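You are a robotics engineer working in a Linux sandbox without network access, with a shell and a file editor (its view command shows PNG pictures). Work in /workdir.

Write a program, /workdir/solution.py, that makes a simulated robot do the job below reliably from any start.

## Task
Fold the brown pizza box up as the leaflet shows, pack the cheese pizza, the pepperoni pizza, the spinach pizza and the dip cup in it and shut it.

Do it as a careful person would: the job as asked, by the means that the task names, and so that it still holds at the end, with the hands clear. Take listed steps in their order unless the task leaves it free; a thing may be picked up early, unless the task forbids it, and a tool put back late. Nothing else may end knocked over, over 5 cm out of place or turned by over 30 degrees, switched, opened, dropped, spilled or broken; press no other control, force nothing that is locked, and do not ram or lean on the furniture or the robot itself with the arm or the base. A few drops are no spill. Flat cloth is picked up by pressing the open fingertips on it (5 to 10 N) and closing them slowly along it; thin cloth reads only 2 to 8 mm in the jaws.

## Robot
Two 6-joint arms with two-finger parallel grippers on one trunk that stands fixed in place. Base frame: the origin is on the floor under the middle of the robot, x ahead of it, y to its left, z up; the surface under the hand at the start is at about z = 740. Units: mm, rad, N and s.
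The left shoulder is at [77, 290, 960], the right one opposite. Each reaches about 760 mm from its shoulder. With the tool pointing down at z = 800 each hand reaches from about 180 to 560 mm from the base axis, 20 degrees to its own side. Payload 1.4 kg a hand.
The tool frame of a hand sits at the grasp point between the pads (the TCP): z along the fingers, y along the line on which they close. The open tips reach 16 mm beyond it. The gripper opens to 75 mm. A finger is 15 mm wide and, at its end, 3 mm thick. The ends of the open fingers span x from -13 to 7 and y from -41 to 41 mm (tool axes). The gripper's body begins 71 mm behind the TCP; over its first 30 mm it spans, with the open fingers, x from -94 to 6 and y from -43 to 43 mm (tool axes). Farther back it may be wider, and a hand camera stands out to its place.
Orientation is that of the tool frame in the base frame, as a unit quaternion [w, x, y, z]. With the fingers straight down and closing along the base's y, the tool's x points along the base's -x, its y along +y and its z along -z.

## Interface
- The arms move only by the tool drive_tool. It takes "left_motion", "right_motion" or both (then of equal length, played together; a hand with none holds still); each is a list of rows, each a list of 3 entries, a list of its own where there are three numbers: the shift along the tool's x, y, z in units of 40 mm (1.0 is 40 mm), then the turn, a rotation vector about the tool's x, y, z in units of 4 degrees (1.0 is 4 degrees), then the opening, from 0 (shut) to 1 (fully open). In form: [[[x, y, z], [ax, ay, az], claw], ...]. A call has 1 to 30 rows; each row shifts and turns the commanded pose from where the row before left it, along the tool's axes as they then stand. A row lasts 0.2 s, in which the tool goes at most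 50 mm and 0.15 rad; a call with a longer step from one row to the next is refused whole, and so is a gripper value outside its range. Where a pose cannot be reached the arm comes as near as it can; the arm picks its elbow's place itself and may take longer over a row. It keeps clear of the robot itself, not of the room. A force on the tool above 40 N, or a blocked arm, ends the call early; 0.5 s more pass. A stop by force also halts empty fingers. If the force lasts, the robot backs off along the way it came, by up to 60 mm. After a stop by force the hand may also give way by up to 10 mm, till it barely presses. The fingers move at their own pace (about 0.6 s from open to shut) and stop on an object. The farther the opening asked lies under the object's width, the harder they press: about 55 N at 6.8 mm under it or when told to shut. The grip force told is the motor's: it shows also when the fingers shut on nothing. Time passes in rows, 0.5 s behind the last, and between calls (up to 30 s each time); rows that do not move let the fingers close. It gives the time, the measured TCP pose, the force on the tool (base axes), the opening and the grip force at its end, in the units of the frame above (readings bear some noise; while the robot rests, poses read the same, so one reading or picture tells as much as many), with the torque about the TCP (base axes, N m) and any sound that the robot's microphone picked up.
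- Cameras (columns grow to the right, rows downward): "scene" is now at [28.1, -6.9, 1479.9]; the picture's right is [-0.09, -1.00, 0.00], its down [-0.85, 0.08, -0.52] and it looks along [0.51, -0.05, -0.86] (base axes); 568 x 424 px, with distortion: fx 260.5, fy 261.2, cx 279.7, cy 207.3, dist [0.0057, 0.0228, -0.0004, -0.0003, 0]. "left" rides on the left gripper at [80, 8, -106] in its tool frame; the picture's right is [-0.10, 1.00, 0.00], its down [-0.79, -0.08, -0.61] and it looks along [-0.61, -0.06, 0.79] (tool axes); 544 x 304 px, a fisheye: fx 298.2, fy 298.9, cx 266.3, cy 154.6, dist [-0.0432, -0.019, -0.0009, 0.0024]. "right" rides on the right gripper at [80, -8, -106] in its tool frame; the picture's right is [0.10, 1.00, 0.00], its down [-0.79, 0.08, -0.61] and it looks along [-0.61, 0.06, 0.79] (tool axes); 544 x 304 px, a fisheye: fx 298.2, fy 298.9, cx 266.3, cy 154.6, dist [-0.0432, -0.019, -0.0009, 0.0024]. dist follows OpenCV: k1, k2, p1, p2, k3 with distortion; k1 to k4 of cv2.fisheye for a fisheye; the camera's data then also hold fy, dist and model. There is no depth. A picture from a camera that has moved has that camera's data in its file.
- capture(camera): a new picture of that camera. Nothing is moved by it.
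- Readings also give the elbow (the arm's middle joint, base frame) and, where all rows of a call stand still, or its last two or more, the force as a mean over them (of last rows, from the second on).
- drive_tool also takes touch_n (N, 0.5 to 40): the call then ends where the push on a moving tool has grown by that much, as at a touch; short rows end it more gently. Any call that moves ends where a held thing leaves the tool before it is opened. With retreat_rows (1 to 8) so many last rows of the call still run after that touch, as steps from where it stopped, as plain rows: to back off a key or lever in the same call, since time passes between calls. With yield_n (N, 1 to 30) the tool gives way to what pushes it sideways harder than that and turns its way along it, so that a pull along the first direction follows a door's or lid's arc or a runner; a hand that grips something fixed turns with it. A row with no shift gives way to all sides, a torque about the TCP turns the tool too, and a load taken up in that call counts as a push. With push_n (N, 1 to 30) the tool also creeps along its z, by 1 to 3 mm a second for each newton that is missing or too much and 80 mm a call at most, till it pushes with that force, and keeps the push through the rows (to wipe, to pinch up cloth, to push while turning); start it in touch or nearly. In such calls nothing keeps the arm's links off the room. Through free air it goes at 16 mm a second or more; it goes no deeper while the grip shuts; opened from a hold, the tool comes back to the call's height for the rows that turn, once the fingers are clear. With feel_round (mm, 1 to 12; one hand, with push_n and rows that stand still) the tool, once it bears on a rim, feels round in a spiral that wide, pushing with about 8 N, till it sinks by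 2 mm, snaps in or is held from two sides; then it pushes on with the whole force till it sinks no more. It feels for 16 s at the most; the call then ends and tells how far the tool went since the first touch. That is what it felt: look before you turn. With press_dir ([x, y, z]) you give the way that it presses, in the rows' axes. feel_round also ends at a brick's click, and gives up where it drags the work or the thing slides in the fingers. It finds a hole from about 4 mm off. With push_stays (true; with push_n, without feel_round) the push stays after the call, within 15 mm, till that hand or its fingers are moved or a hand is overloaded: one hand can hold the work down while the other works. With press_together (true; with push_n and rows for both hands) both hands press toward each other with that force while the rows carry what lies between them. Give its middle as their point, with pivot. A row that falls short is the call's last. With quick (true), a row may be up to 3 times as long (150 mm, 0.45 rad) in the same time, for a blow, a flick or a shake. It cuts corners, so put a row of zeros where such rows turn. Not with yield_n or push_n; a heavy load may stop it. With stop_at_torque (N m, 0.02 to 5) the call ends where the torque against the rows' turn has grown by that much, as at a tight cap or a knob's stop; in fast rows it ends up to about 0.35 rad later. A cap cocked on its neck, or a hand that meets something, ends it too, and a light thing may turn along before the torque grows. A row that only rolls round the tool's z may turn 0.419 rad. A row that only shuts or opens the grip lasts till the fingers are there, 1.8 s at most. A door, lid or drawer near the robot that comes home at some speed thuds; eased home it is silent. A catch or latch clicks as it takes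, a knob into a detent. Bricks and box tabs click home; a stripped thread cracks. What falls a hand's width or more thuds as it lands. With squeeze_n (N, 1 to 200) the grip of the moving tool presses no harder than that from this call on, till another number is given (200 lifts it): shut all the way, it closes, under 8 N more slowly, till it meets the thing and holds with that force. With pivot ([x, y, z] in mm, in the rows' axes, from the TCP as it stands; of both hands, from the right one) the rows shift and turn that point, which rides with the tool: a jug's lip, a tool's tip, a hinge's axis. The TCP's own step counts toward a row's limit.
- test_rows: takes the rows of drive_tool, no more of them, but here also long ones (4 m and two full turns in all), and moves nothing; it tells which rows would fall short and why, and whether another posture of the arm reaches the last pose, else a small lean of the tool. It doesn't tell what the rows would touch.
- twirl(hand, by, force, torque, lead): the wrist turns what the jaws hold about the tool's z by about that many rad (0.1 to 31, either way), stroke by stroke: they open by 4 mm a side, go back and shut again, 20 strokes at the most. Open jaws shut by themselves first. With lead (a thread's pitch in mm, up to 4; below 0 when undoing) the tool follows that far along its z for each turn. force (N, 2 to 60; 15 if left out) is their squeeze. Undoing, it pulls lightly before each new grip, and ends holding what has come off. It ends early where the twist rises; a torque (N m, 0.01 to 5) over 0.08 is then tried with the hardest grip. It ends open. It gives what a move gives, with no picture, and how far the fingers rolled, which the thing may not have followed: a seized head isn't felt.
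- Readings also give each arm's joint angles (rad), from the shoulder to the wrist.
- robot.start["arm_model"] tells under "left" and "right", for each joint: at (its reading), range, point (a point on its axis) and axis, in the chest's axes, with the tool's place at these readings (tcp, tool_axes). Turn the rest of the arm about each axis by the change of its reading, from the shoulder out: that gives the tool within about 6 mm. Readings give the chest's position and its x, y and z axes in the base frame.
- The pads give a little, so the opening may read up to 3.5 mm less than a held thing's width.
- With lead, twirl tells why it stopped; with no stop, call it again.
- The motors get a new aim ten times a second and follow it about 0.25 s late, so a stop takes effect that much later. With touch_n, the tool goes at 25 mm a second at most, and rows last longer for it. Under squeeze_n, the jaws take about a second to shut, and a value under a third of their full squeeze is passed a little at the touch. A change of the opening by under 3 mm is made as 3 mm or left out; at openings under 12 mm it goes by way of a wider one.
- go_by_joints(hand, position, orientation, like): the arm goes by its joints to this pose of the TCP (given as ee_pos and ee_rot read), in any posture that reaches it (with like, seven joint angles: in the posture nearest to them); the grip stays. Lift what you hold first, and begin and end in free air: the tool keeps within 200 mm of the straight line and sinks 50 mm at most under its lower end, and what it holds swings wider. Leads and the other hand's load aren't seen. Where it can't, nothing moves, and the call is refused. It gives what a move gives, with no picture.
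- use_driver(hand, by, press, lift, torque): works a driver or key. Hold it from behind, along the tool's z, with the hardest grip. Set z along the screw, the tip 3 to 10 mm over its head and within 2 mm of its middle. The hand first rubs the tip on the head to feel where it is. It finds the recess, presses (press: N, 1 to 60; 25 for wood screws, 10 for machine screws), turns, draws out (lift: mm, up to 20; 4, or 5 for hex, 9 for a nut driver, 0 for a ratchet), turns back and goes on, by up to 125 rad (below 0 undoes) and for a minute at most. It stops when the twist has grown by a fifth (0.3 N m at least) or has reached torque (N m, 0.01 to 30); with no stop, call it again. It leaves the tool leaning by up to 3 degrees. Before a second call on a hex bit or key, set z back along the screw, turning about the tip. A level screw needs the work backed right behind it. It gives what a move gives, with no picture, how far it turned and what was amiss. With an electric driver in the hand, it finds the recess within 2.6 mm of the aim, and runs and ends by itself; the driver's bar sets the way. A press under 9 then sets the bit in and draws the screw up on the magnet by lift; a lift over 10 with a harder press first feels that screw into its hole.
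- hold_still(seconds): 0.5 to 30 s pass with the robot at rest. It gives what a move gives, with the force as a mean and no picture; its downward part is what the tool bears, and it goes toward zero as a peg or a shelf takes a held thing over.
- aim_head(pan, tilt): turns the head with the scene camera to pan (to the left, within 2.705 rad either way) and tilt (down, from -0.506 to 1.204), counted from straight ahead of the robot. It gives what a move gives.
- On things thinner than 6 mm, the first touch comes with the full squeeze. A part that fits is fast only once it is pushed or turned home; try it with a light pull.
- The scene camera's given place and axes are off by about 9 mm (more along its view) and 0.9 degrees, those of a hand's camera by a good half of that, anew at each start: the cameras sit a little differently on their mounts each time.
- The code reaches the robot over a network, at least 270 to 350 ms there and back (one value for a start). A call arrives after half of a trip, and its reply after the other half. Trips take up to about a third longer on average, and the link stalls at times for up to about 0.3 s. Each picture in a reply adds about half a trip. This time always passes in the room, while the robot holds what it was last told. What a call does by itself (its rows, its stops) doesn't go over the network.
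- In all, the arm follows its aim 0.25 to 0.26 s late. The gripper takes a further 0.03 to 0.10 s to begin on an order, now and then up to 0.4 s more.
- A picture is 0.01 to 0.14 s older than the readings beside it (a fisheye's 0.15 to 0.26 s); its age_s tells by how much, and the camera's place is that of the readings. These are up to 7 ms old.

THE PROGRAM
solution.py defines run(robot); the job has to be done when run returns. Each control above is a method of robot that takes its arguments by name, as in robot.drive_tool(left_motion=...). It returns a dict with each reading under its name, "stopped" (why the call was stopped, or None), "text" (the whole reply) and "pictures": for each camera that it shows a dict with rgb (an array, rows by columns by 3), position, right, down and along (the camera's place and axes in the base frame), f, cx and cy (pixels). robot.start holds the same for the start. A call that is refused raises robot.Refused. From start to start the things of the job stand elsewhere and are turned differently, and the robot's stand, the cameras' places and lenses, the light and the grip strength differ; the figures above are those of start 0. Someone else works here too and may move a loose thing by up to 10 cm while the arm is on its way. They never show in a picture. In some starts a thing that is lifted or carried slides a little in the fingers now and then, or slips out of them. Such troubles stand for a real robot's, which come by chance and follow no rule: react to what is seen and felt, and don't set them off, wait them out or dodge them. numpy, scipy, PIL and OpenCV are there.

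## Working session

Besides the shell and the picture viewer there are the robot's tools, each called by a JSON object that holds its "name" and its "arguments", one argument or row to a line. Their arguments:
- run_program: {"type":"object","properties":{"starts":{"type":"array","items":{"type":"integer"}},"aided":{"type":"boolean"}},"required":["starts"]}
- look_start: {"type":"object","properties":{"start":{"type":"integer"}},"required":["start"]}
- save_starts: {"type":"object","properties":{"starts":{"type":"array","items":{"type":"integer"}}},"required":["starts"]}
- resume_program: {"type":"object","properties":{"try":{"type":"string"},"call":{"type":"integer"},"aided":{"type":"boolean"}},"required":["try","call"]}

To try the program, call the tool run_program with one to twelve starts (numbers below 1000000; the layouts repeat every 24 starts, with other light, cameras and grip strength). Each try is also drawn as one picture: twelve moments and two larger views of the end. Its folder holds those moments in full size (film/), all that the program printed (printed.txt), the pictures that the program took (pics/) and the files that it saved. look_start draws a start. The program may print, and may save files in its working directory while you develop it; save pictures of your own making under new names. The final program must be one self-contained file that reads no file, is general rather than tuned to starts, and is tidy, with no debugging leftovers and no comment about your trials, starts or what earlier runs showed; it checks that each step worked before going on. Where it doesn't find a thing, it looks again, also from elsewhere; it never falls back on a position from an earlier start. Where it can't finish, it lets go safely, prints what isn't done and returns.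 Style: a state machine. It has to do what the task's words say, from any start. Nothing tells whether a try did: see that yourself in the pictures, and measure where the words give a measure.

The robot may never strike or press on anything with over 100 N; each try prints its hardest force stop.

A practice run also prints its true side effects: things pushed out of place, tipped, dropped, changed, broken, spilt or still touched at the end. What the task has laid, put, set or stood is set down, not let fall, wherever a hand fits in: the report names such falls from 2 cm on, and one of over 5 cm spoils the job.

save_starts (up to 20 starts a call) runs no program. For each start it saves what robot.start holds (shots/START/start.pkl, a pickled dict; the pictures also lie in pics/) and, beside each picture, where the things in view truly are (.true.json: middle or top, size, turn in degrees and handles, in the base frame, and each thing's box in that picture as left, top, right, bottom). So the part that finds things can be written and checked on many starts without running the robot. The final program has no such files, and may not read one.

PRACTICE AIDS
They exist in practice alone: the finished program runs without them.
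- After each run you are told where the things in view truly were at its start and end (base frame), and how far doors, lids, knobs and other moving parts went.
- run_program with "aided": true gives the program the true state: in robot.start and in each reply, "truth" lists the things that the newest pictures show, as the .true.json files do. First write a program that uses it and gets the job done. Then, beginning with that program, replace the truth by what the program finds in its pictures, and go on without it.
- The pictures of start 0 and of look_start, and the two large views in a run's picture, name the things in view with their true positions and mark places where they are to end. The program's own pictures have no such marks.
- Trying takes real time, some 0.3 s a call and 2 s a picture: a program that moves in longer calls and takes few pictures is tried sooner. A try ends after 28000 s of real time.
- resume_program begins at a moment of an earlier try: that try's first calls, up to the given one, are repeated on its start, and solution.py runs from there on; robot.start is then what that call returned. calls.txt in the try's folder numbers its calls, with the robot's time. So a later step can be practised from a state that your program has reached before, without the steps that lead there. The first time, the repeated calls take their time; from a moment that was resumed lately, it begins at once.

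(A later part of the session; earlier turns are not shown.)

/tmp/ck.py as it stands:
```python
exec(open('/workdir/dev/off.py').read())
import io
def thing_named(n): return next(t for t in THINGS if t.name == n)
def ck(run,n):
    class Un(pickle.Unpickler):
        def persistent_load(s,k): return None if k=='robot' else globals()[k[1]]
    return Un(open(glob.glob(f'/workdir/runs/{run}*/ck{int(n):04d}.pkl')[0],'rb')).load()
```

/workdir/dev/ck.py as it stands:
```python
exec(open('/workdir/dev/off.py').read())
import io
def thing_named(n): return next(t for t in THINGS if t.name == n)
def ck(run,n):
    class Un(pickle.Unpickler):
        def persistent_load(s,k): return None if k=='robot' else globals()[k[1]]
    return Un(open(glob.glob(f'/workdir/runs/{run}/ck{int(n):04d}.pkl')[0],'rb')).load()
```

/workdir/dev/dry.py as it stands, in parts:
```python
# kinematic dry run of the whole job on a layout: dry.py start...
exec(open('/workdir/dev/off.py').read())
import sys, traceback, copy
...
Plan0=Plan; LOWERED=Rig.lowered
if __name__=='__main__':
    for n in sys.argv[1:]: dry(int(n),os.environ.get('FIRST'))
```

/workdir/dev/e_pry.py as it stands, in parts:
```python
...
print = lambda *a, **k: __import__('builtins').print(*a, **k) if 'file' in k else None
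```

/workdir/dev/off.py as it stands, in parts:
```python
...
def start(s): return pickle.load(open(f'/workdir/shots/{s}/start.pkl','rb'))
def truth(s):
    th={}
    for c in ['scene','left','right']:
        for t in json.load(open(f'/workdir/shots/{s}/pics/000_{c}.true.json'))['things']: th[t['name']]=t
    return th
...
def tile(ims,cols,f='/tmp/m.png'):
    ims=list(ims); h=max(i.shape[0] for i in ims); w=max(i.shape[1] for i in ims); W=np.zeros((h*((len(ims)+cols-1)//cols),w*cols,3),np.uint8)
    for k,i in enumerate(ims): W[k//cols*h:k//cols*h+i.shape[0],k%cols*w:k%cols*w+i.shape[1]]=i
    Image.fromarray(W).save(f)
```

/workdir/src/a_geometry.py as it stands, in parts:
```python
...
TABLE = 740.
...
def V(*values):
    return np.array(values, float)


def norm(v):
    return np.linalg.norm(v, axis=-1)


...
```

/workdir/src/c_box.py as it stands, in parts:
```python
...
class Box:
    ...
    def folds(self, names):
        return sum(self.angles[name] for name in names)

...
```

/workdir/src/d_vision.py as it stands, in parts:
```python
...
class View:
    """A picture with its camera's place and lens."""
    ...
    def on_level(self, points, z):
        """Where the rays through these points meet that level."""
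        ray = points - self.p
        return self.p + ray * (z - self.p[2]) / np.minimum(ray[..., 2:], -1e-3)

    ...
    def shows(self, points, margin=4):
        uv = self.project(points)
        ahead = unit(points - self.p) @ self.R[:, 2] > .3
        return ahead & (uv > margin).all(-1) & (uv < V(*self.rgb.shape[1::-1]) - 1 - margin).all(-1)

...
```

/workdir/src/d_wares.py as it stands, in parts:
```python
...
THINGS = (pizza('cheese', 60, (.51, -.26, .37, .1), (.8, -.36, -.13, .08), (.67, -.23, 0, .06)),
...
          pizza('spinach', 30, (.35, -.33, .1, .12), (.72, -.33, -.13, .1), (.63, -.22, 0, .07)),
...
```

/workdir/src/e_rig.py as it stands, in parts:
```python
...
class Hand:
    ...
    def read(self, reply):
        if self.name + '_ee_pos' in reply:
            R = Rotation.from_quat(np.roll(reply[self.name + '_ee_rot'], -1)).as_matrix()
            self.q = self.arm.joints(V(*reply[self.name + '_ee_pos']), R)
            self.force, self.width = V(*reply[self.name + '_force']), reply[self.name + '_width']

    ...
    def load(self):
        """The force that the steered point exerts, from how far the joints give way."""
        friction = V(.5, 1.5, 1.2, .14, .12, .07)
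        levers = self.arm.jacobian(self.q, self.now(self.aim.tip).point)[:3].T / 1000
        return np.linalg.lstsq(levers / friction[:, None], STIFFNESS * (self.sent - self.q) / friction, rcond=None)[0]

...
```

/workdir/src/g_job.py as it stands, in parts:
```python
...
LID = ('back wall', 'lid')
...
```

```bash
cd /workdir; awk -F'[# ]' '$2>=570 && $2<=668' runs/085_start7/detail.txt | grep "place\|==\|seen\|transfer\|width" | sed 's/\[ */[/g; s/  */ /g' | cut -c1-220; cat src/d_wares.py; ls runs/085_start7/pics | grep png | awk -F_ '$1>=580 && $1<=620' | tr '\n' ' '
```

```text
#570 == pack t=1697
#570 transfer cheese pizza 0.5 left 0 [-41. 41. 14.] [-0.9 0.4 0. ] [-0.8 0.5 0. ]
#573 seen cheese pizza [497.1 489.5 752. ] moved 7.299562591965888 [500. 495. 751.5]
#578 width 48.5
#579 width 48.5
#580 transfer l aim [104.2 536. 38. ] off [-2.7 -0.2 -4.1] f [0. 0. 0.] load [-0.1 -1. 5.1] F [0.1 0.3 -2.8] w 48.5 
#588 place [395. -84. 740.] 0 22 274.0 664.0 {'chee': [422.0, 482.0, 752.0], 'pepp': [530.0, -325.0, 752.0], 'spin': [410.0, 528.0, 752.0], 'dip ': [623.0, -298.0, 752.0]}
#588 == pack t=1741
#588 transfer cheese pizza 1.1 left 0 [-41. 41. 14.] [-0.1 -1. 0. ] [-0.8 0.5 0. ]
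#598 place [395. -84. 740.] 0 22 274.0 664.0 {'chee': [420.0, 482.0, 752.0], 'pepp': [532.0, -325.0, 752.0], 'spin': [410.0, 528.0, 752.0], 'dip ': [623.0, -298.0, 752.0]}
#598 == pack t=1763
#607 place [395. -84. 740.] 0 22 274.0 664.0 {'chee': [366.0, -97.0, 743.0], 'pepp': [532.0, -325.0, 752.0], 'spin': [410.0, 528.0, 752.0], 'dip ': [626.0, -298.0, 752.0]}
#607 == pack t=1787
#607 transfer pepperoni pizza 3.1 right 0 [41. -37. 14.] [-1. 0.1 0. ] [0.7 -0.7 0. ]
#617 place [395. -84. 740.] 0 22 274.0 664.0 {'pepp': [532.0, -325.0, 752.0], 'spin': [410.0, 528.0, 752.0], 'dip ': [626.0, -298.0, 752.0], 'chee': [366.0, -98.0, 743.0]}
#617 == pack t=1807
#617 transfer pepperoni pizza 3.1 right 0 [41. -37. 14.] [-1. 0.1 0. ] [0.7 -0.7 0. ]
#620 seen pepperoni pizza [535.5 -331. 752. ] moved 6.6697133911323565 [542. -323. 751.5]
#625 width 48.2
#626 width 48.2
#627 transfer r aim [144.6 -284.5 38.1] off [1.1 -0.2 -0.5] f [0. 0. 0.] load [0.4 -0. 0.3] F [-6.2 -0. -0.5] w 48.2 
#635 place [395. -84. 740.] 0 22 274.0 664.0 {'chee': [366.0, -98.0, 743.0], 'spin': [410.0, 528.0, 752.0], 'dip ': [626.0, -298.0, 752.0], 'pepp': [432.0, -84.0, 743.0]}
#635 == pack t=1854
#635 transfer spinach pizza 0.0 left 0 [-41. 41. 14.] [-0.8 -0.5 0. ] [-0.8 0.5 0. ]
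#638 seen spinach pizza [408.8 534.6 752. ] moved 7.233332676547639 [411. 540. 751.5]
#643 width 48.5
#644 width 48.5
#645 transfer l aim [15.8 583.3 38.5] off [-0.2 -0.3 -2.8] f [0. 0. 0.] load [0.4 0.3 4.5] F [1.6 0.3 -3.7] w 48.5 
#653 place [395. -84. 740.] 0 21 274.0 664.0 {'chee': [366.0, -98.0, 743.0], 'dip ': [626.0, -300.0, 752.0], 'pepp': [433.0, -84.0, 743.0], 'spin': [357.0, -15.0, 743.0]}
#653 == pack t=1899
#653 transfer dip cup 3.8 right 22 [41. 41. 14.] [-0.9 0. -0.4] [-0.8 -0.4 -0.4]
#656 seen dip cup [624.1 -304.3 752. ] moved 4.276584710788528 [638. -296. 752.]
#660 width 44.8
#661 width 44.8
#662 transfer r aim [233.9 -257.1 40.1] off [-1. 0.5 -5.4] f [0. 0. 0.] load [-2. 0. 6.4] F [0.7 0.6 -4.4] w 44.8 


# ---------------------------------------------------------------- the things to be packed

CIRCLE = rot(Z, np.arange(0, 360, 7.5))[:, :, 0]


@dataclass(frozen=True)
class Thing:
    """A round thing with a disc on its top, a pizza's sauce or the cup's lid. Its colours are those of the middle, the disc's rim,
    what is next to that and what is round about, each as redness, blueness, brightness and unevenness."""
    name: str
    width: float
    height: float
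    disc: float         # the disc's radius
    level: float        # its height over the foot
    contrast: tuple     # weights of redness, blueness and brightness that set it off
    colours: tuple
    leeway: float       # how badly its colours may fit

    def balls(self, middle):
        """Balls all round its side, for any leading axes of its middle."""
        return middle[..., None, :] + CIRCLE[::6] * (self.width - self.height) / 2, np.full(8, self.height / 2 + 1)


def pizza(topping, leeway, *colours):
    return Thing(topping + ' pizza', 55, 17, 20.8, 15, (1, .3, 0), (*colours, (.5, -.12, -.1, .12)), leeway)


THINGS = (pizza('cheese', 60, (.51, -.26, .37, .1), (.8, -.36, -.13, .08), (.67, -.23, 0, .06)),
          pizza('pepperoni', 60, (.92, -.12, -.28, .19), (.92, -.19, -.24, .12), (.71, -.18, -.06, .07)),
          pizza('spinach', 30, (.35, -.33, .1, .12), (.72, -.33, -.13, .1), (.63, -.22, 0, .07)),
          Thing('dip cup', 46, 20, 23.9, 20, (0, .7, .4), ((.26, .26, .52, .01), (.3, .23, .46, .04), (.41, .11, .12, .08), (.45, -.06, -.14, .12)), 28))


def sightings(view, level=27., lenience=1., cell=2.5):
    """For each thing the places at that level, likeliest first, where a view shows its colours, but not on the leaflet's paper."""
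    grid = np.stack(np.meshgrid(np.arange(150, 900, cell), np.arange(-650, 650, cell), [TABLE + level], indexing='ij'), -1)[:, :, 0]
    shown, radius, rings = view.colours(grid), np.hypot(*np.mgrid[-15:16, -15:16]) * cell, []
    shown = cv2.GaussianBlur(shown, (0, 0), 2.4 / cell) if view.fisheye else shown
    for inner, outer in ((0, 12), (18, 22), (23, 27), (32, 37)):
        ring = ((radius >= inner) & (radius < outer)).astype(np.float32)
        mean, square = (cv2.filter2D(image, -1, ring / ring.sum()) for image in (shown, shown[..., 0] ** 2))
        rings.append(np.dstack([mean, np.sqrt(abs(square - mean[..., 0] ** 2))]))
    leeway = V([.05, .12, .07, .04], [.07, .12, .09, .04], [.05, .05, .07, .03], [.2, .07, .15, .15])
    misfits, found, around = {}, {}, np.ones((25, 25))
    for thing in THINGS:
        off = np.stack(rings, 2) - thing.colours
        misfits[thing] = (((off - off[:, :, :3].mean(2, keepdims=True) * [.3, .3, .7, 0]) / leeway) ** 2).sum((2, 3))
    paper = cv2.blur(((shown[..., 1] > .1) & (shown[..., 2] > .15)).astype(np.float32), (40, 40)) > .27
    best = cv2.erode(np.min(list(misfits.values()), 0), around)
    for thing, misfit in misfits.items():
        likely = (misfit == cv2.erode(misfit, around)) & (misfit < best + 6) & (misfit < thing.leeway * lenience) & ~paper & view.shows(grid, 8)
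        found[thing] = grid[likely][np.argsort((2 * misfit - best)[likely])]
    return found


def locate(view, thing, top):
    """The middle of a thing's foot, from a close view of its disc near that place; None if there is no such disc.
    The disc's size and the colour round it tell whether the thing stands on a board or on the table."""
    radii, radius = np.arange(13, 32, .5), thing.disc
    for reach in (6, 4, 2.5):
        tint = cv2.GaussianBlur(view.colours(top + CIRCLE[:, None] * radii[:, None]) @ V(*thing.contrast), (5, 1), 0)
        fall = (tint[:, :-4] - tint[:, 4:]) * (abs(radii[2:-2] - radius) < reach)
        edges, weight, terms = radii[2:-2][fall.argmax(1)], np.clip(fall.max(1), 1e-3, .2), np.c_[CIRCLE[:, :2], np.ones(len(CIRCLE))]
        fit = V(0, 0, radius)
        for scale in (4, 2, 1, .7):
            trust = weight / (1 + ((terms @ fit - edges) / scale) ** 2)
            fit = np.linalg.lstsq(terms * trust[:, None], edges * trust, rcond=None)[0]
        top, radius = top + V(*fit[:2], 0), fit[2]
    share = (abs(terms @ fit - edges) < 1.2).mean()
    ray = top - view.p
    height = view.p[2] + ray[2] * thing.disc / radius - thing.level - TABLE
    say('disc', thing.name, round(share, 2), round(radius, 2), round(height, 1))
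    if share < .55 or not -15 < height < 27:
        return None
    green = is_green(np.log(sample(view.rgb, view.project(top + CIRCLE * 35 - thing.level * Z)) + 12.)).mean()
    say('disc green', green)
    ground = TABLE + BOARD * (height - BOARD / 2 > 25 * (green - .4))
    return view.on_level(top, ground + thing.level) - thing.level * Z
580_left.png 584_right.png 591_scene.png 604_left.png 610_scene.png 613_left.png 617_left.png 
```

```bash
cd /workdir; ls runs/085_start7/view0{57,58,59,60,61,63,65,66}*.pkl | xargs -n1 basename | tr '\n' ' '; cat > /tmp/t2.py <<'E'
exec(open('/workdir/dev/off.py').read())
import sys
ims=[]
for n in sys.argv[2:]:
    d=pickle.load(open(f'/workdir/runs/{sys.argv[1]}/view{int(n):04d}.pkl','rb')); im=d['rgb']
    if not d['fisheye']: im=cv2.resize(im[110:310,90:450],None,fx=1.5,fy=1.5,interpolation=cv2.INTER_CUBIC)
    im=im.copy(); cv2.putText(im,n,(5,20),0,.7,(255,255,0),2); ims.append(im)
tile(ims,2 if len(ims)<5 else 3)
E
cp /tmp/t2.py dev/pv.py
```

```text
view0573.pkl view0588.pkl view0591.pkl view0598.pkl view0601.pkl view0605.pkl view0607.pkl view0610.pkl view0617.pkl view0635.pkl view0638.pkl view0653.pkl view0656.pkl view0669.pkl 
```

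```bash
cd /workdir; python3 dev/pv.py 085_start7 573 588 591 601 605 610
```

```text
(no output)
```

View /tmp/m.png

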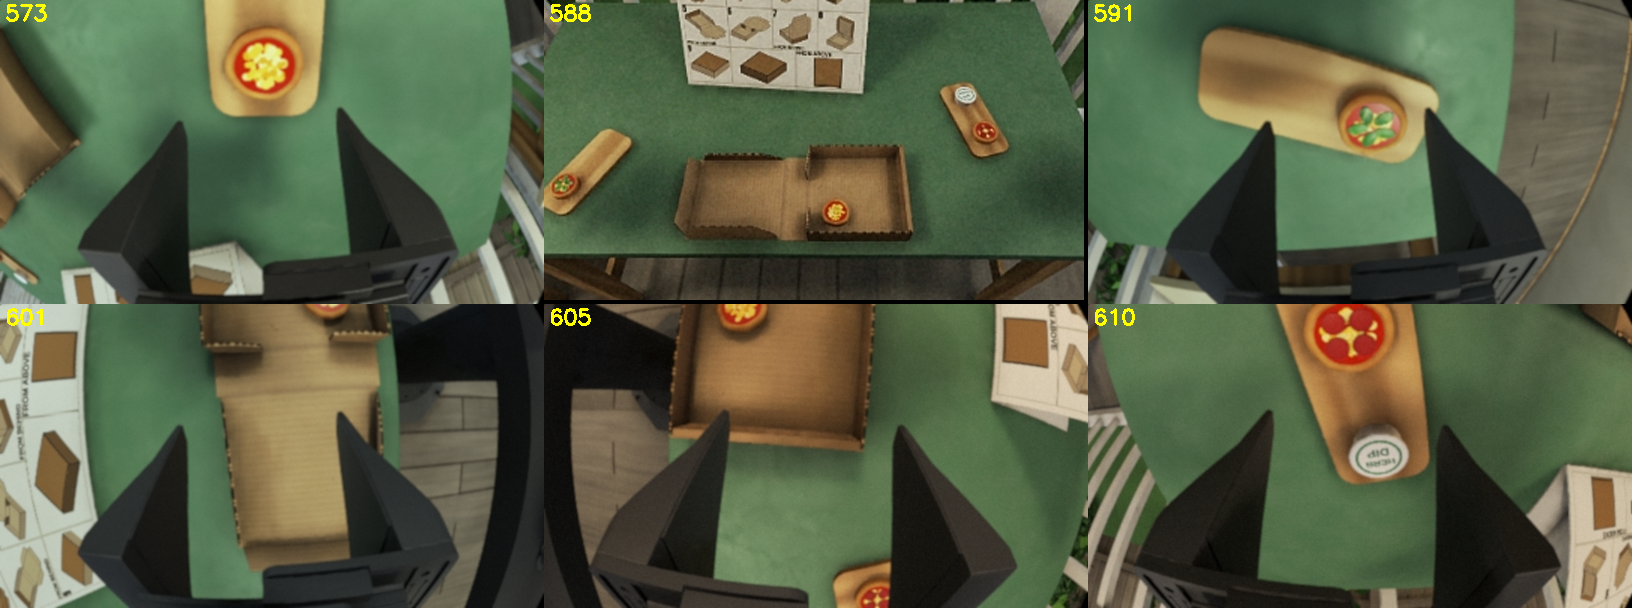

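```bash
cd /workdir; grep -n "def colours" -A14 src/d_vision.py; sed -n '/^class View/,/def project/p' src/d_vision.py | head -30; cat > dev/sg.py <<'E'
exec(open('/workdir/dev/off.py').read())
import sys
def vload(f):
    d=pickle.load(open(f,'rb')); v=View(dict(rgb=d['rgb'],position=d['p'],right=d['R'][:,0],down=d['R'][:,1],along=d['R'][:,2],f=d['f'][0],fy=d['f'][1],cx=d['c'][0],cy=d['c'][1],dist=d['dist'],model='fisheye' if d['fisheye'] else 'radial')); return v,d
src=open('/workdir/src/d_wares.py').read(); i=src.index('def sightings'); j=src.index('def locate')
exec(src[i:j].replace('    return found','    return found,misfits,best,grid,rings').replace('def sightings','def sight2'))
if __name__=='__main__':
  for n in sys.argv[2:]:
    v,d=vload(f'/workdir/runs/{sys.argv[1]}/view{int(n):04d}.pkl'); F,M,best,grid,rings=sight2(v)
    for t in THINGS:
        idx=[tuple(((p[:2]-[150,-650])/2.5).round().astype(int)) for p in F[t][:4]]
        print(n,t.name[:4],[(grid[k][:2].round().tolist(),round(float(M[t][k])),round(float(best[k]))) for k in idx])
E
python3 dev/sg.py 085_start7 588 605 635 653 669
```

```text
79:    def colours(self, points):
80-        """Redness, blueness and brightness at these points: logarithms, counted from those of the table."""
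81-        shown = np.log(sample(self.rgb, self.project(points)) + 12.) - self.table_colour
82-        return (shown @ V([1, 0, 0], [-1, -1, 1], [0, 1, 0])).astype(np.float32)
83-
84-    def outline(self, box, wanted=True):
85-        """Of the wanted border points, those in view: their indices, where the card's colour ends, outward normals in the picture,
86-        and whether card lies behind them. A cut face in view is dark, so the colour ends short of it."""
87-        index = np.flatnonzero(wanted & self.shows(box.rim[0]))
88-        point, along, out, normal = (part[index] for part in box.rim)
89-        ray = unit(point - self.p)
90-        away = unit(np.cross(along, ray))
91-        away *= np.sign((away * out).sum(1))[:, None]
92-        face = np.sign((away * normal).sum(1)) * np.where(box.CUT[index] & ((out * ray).sum(1) < 0), -.5, 1)
93-        point = point + normal * face[:, None] * CARD / 2
class View:
    """A picture with its camera's place and lens."""

    def __init__(self, picture):
        self.rgb = picture['rgb']
        self.p = V(*picture['position'])
        self.R = Rotation.from_matrix(np.c_[picture['right'], picture['down'], picture['along']]).as_matrix()
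        self.f, self.c = V(picture['f'], picture.get('fy', picture['f'])), V(picture['cx'], picture['cy'])
        self.dist, self.fisheye = V(*picture.get('dist', [0] * 5)), picture.get('model') == 'fisheye'
        rgb = cv2.GaussianBlur(self.rgb.astype(np.float32), (0, 0), .7) + 6
        self.brown, light = (rgb[..., 0] - rgb[..., 1]) / cv2.GaussianBlur(rgb[..., :2].mean(2), (0, 0), 4), np.log(rgb.mean(2))
        black = ((rgb.max(2) < 81) & (np.ptp(rgb, axis=2) < 14)).astype(np.uint8)
        self.hidden = cv2.dilate(cv2.morphologyEx(black, cv2.MORPH_OPEN, np.ones((4, 4))), np.ones((7, 7))).astype(np.float32)
        warm = np.log(rgb[..., 0] / rgb[..., 2]) - self.table_colour @ V(1, 0, -1)
        by_table = cv2.dilate(is_green(np.log(rgb)).astype(np.uint8), np.ones((5, 5)))
        self.card = np.clip(np.where(by_table, self.brown * 8 - .2, (warm - .37) * 10), -1, 1) * (1 - self.hidden)
        down, right = np.gradient(light)
        self.grain = cv2.GaussianBlur(np.dstack([right ** 2, 2 * right * down, down ** 2]), (0, 0), 1.5 if self.fisheye else .7)

    def pixels(self, points):
        """Pixels of points given in the camera's axes."""
        k, xy = self.dist, points[..., :2]
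        if self.fisheye:
            r = norm(xy) + 1e-9
            angle = np.minimum(np.arctan2(r, points[..., 2]), 1.45)
            return xy * (angle * np.polyval([*k[3::-1], 1], angle ** 2) / r)[..., None] * self.f + self.c
        xy = xy / np.maximum(points[..., 2:], 1e-3)
        r2 = (xy ** 2).sum(-1)[..., None]
        slant = 2 * xy * (xy @ k[3:1:-1])[..., None] + r2 * k[3:1:-1]
        return (xy * np.polyval([k[4], k[1], k[0], 1], r2) + slant) * self.f + self.c
588 chee [([420.0, 485.0], 27, 27), ([348.0, -2.0], 28, 28), ([320.0, -48.0], 30, 30), ([568.0, -282.0], 32, 32)]
588 pepp [([530.0, -325.0], 7, 7), ([338.0, -28.0], 33, 28)]
588 spin [([410.0, 530.0], 12, 12)]
588 dip  [([628.0, -300.0], 5, 5), ([228.0, -252.0], 28, 28)]
605 chee [([368.0, -98.0], 45, 45)]
605 pepp [([350.0, -28.0], 26, 24), ([512.0, -308.0], 35, 35)]
605 spin []
605 dip  []
635 chee [([420.0, 482.0], 26, 26), ([350.0, -2.0], 28, 28), ([480.0, 452.0], 32, 32), ([320.0, -45.0], 32, 32)]
635 pepp [([425.0, -82.0], 8, 8), ([340.0, -30.0], 33, 28), ([342.0, 18.0], 33, 28)]
635 spin [([410.0, 530.0], 11, 11)]
635 dip  [([628.0, -300.0], 4, 4)]
653 chee [([490.0, 448.0], 31, 31), ([515.0, -298.0], 32, 32), ([500.0, -338.0], 33, 33), ([572.0, -315.0], 33, 33)]
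653 pepp [([425.0, -82.0], 8, 8)]
653 spin [([350.0, -12.0], 16, 16)]
653 dip  [([628.0, -300.0], 5, 5)]
669 chee [([472.0, 455.0], 31, 31), ([432.0, 475.0], 33, 33), ([500.0, -338.0], 33, 33), ([318.0, -72.0], 33, 33)]
669 pepp [([425.0, -82.0], 7, 7)]
669 spin [([350.0, -12.0], 17, 17)]
669 dip  [([428.0, -10.0], 5, 5)]
```

```bash
cd /workdir; cat > dev/sd.py <<'E'
# dataset of ring features
exec(open('/workdir/dev/sg.py').read().split("if __name__")[0]); exec(open('/workdir/dev/ck.py').read().split('\n',1)[1])
cv2.setNumThreads(1)
D=[]; seen=set()
def add(tag,v,T,tol):
    F,M,best,grid,rings=sight2(v,27.,3); X=np.stack(rings,2); ok=v.shows(grid,8)
    pos={t:V(*T[t.name]['centre']) for t in THINGS if t.name in T}
    for k,t in enumerate(THINGS):
        if t in pos:
            p=pos[t]; top=v.on_level(V(*p[:2],p[2]+7),TABLE+27); near=(norm((grid-top)[...,:2])<tol)&ok
            if near.any() and v.shows(top[None],14)[0] and all(norm((q-p)[:2])>30 for u,q in pos.items() if u!=t):
                i=np.unravel_index(np.where(near,M[t],1e9).argmin(),near.shape); D.append((tag,k,k,p[2]<756,X[i],M[t][i],grid[i]))
        for g in F[t][:12]:
            i=tuple(((g[:2]-[150,-650])/2.5).round().astype(int))
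            d={u:norm((v.on_level(V(*q[:2],q[2]+7),TABLE+27)-g)[:2]) for u,q in pos.items()}
            if len(pos)==4 and d[t]>tol+8 and 260<g[0]<700: D.append((tag,k,-1,False,X[i],M[t][i],g))
for s in range(48):
    add(f'shot{s}',View(start(s)['pictures']['scene']),truth(s),28)
for run in sorted(glob.glob('/workdir/runs/08[0-5]_start*')):
    r=run.split('/')[-1]; views=sorted(int(f[-8:-4]) for f in glob.glob(run+'/view*.pkl'))
    for f in sorted(glob.glob(run+'/ck*.pkl')):
        n=int(f[-8:-4])
        try: job,state,T=ck(r,n)
        except Exception as e: continue
        key=(r,tuple(tuple(np.round(V(*T[t.name]['centre'])/8)) for t in THINGS if t.name in T))
        if key in seen or n<40 or job.rig.box.folds(LID)>15: continue
        for m in [m for m in views if n-12<=m<=n][::-1]:
            v,d=vload(f'{run}/view{m:04d}.pkl')
            if not d['fisheye']: seen.add(key); add(f'{r}:{m}',v,T,18); break
pickle.dump(D,open('/tmp/sd.pkl','wb')); print(len(D))
E
OMP_NUM_THREADS=1 timeout 550 python3 dev/sd.py; python3 - <<'E'
import pickle,numpy as np
np.set_printoptions(precision=2,suppress=True,linewidth=200)
D=pickle.load(open('/tmp/sd.pkl','rb'))
for k in range(4):
    for name,sel in (('board',lambda d:d[2]==k and not d[3]),('box',lambda d:d[2]==k and d[3]),('neg',lambda d:d[1]==k and d[2]<0 and d[5]<40)):
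        S=[d for d in D if sel(d)]
        if not S: continue
        X=np.array([d[4] for d in S]); m=np.array([d[5] for d in S])
        print(k,name,len(S),'misfit',np.percentile(m,[0,5,50,95,100]).round())
        if k==0: print(' ',X.mean(0).ravel()); print(' ',X.std(0).ravel())
E
```

```text
Traceback (most recent call last):
  File "/workdir/dev/sd.py", line 18, in <module>
    add(f'shot{s}',View(start(s)['pictures']['scene']),truth(s),28)
                        ~~~~~^^^
  File "<string>", line 7, in start
FileNotFoundError: [Errno 2] No such file or directory: '/workdir/shots/29/start.pkl'
Traceback (most recent call last):
  File "<stdin>", line 3, in <module>
FileNotFoundError: [Errno 2] No such file or directory: '/tmp/sd.pkl'
```

```bash
cd /workdir; wc -l src/*; cat dev/b.sh; cat /tmp/d1.txt /tmp/d2.txt 2>/dev/null | tail -30
```

```text
    68 src/a_geometry.py
   109 src/b_arm.py
   138 src/c_box.py
   264 src/d_vision.py
    80 src/d_wares.py
   386 src/e_rig.py
   466 src/f_hands.py
   165 src/f_pack.py
   351 src/g_job.py
  2027 total
#!/bin/bash
# b.sh [stop-before-state] [run-dir call [first-state]]
cd /workdir; cat src/[a-z]_*.py dev/hook.py ${EXP:+dev/$EXP.py} > solution.py
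python3 - "$@" >> solution.py <<'P'
import sys,base64,glob,os
print('MOST =',os.environ.get('MOST',999)); print('PEEK =',os.environ.get('PEEK',0)); print('CHEAT =',os.environ.get('CHEAT',0)); print('EXTRA =',os.environ.get('EXTRA',0))
a=sys.argv[1:]+['']*4
print(f'LAST = {a[0]!r}; FIRST = {a[3]!r}')
if a[1]: print(f'RESUME = ({int(a[2])}, {base64.b64encode(__import__("zlib").compress(open(glob.glob(f"/workdir/runs/{a[1]}/ck{int(a[2]):04d}.pkl")[0],"rb").read()))!r})')
else: print('RESUME = None')
P
python3 -c "compile(open('/workdir/solution.py').read(),'s','exec')"
Not finished: the near front ear is not folded, nothing is packed and the box is not shut
3 270.0 shift[380.   6.] side4.0 side3.4 ear1.3 ear make_room give_up t=336 cpu=47
The box is folded, packed and shut.
6 326.0 shift[395. -42.] side4.0 side3.4 ear1.3 ear5.1 front3.0 tuck1.7 ear3.5 ear2.3 wing3.4 wing3.5 flap1.8 shift[428. -84.] h58 pack(0.2,0) h65 pack(3.9,22) h63 pack(3.0,22) h67 pack(0.0,0) lid4.8 shut t=1396 cpu=68
The box is folded, packed and shut.
7 274.0 shift[380. -60.] side4.0 side3.1 ear1.6 ear4.0 front2.7 tuck1.7 ear3.1 ear2.2 wing3.3 wing3.0 flap1.7 h63 pack(0.5,0) h66 pack(1.4,0) h66 pack(2.2,0) h65 pack(11.1,42) lid3.9 shut t=1374 cpu=66
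The box is folded, packed and shut.
8 290.0 shift[385. -84.] side4.0 side3.4 ear1.6 ear3.2 front2.7 tuck1.7 ear3.5 ear2.0 wing3.4 wing3.0 flap1.6 h65 pack(2.9,22) h82 pack(4.1,30) h58 pack(0.0,0) h67 pack(0.0,0) lid4.3 shut t=1348 cpu=65
The box is folded, packed and shut.
9 326.0 shift[385. -84.] side4.0 side3.4 ear1.6 ear3.2 front3.1 tuck1.7 ear3.7 ear2.0 wing3.4 wing3.0 flap1.6 shift[428. -84.] h65 pack(3.0,22) h67 pack(0.1,0) h63 pack(3.5,22) h68 pack(2.6,12) lid4.9 shut t=1398 cpu=81
The box is folded, packed and shut.
10 230.0 shift[395. -84.] side4.0 side4.4 ear1.6 ear3.1 front2.7 tuck1.7 ear3.6 ear2.0 wing3.4 wing4.5 flap1.6 h55 pack(0.0,0) h66 pack(0.4,0) h66 pack(2.2,0) h68 pack(2.2,0) lid4.5 shut t=1372 cpu=181
The box is folded, packed and shut.
11 270.0 shift[380. -54.] side4.0 side3.2 ear1.6 ear4.3 front2.7 tuck1.7 ear2.7 ear2.3 wing3.3 wing3.0 flap1.8 h131 pack(3.0,22) h67 pack(2.9,12) h64 pack(0.9,12) h67 pack(2.2,0) lid3.8 shut t=1357 cpu=87
The box is folded, packed and shut.
12 286.0 shift[395. -84.] side4.0 side3.4 ear1.6 ear3.1 front2.7 tuck1.7 ear3.6 ear2.0 wing3.4 wing3.1 flap1.6 h65 pack(3.0,22) h66 pack(0.4,0) h58 pack(0.0,0) h65 pack(2.5,12) lid4.5 shut t=1344 cpu=66
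The box is folded, packed and shut.
13 238.0 shift[395. -96.] side4.0 side3.5 ear1.6 ear2.8 front2.7 tuck1.7 ear3.6 ear2.0 wing3.5 wing4.5 flap1.6 h55 pack(0.0,0) h67 pack(0.6,0) h63 pack(2.2,0) h68 pack(2.4,0) lid4.7 shut t=1378 cpu=131
The box is folded, packed and shut.
17 346.0 shift[395. -84.] side5.2 side3.4 ear1.6 ear3.1 front3.1 tuck1.7 ear3.7 ear2.0 wing3.8 wing3.1 flap1.6 shift[448. -84.] h62 pack(5.7,36) h65 pack(7.7,42) !!pack: the spinach pizza cannot be taken into the box  pack h65 pack(2.8,22) lid make_room4.1 shift[448. -66.] lid5.6 shut t=1401 cpu=66
Not finished: the box is not shut
19 330.0 shift[ 395. -162.] side4.2 side3.4 ear1.9 ear3.0 front3.2 tuck1.7 ear3.5 ear2.0 wing4.3 wing3.2 flap2.0 shift[ 432. -144.] h56 pack(1.3,12) h67 pack(2.8,0) h63 pack(4.6,30) h63 pack(2.2,30) lid make_room give_up t=1206 cpu=64
The box is folded, packed and shut.
22 242.0 shift[355. -66.] side3.3 side make_room4.5 shift[395. -66.] side4.7 ear1.6 ear3.7 front2.7 tuck1.7 ear3.5 ear2.0 wing3.4 wing4.5 flap1.8 h55 pack(0.0,0) h66 pack(0.9,0) h66 pack(2.2,0) h66 pack(2.2,0) lid4.1 shut t=1418 cpu=240
The box is folded, packed and shut.
23 290.0 shift[395. -84.] side4.0 side3.4 ear1.6 ear3.1 front2.7 tuck1.7 ear3.6 ear2.0 wing3.4 wing3.1 flap1.6 h58 pack(0.0,0) h64 pack(0.4,0) h66 pack(2.8,12) h66 pack(2.5,12) lid4.5 shut t=1341 cpu=74
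The box is folded, packed and shut.
20 218.0 shift[385.  72.] side4.0 side3.5 ear1.6 ear3.6 front2.7 tuck1.7 ear3.5 ear2.0 wing3.3 wing4.5 flap1.7 h64 pack(3.0,12) h119 pack(3.0,22) h115 pack(6.1,36) h128 pack(0.4,0) lid4.1 shut t=1377 cpu=124
The box is folded, packed and shut.
21 267.59999999999997 shift[375.  84.] side3.4 side3.3 ear1.6 ear3.2 front2.7 tuck1.7 ear3.5 ear2.0 wing3.4 wing3.0 flap1.6 h66 pack(0.7,0) h58 pack(0.0,0) h66 pack(3.0,0) h65 pack(1.6,22) lid4.3 shut t=1361 cpu=84
```

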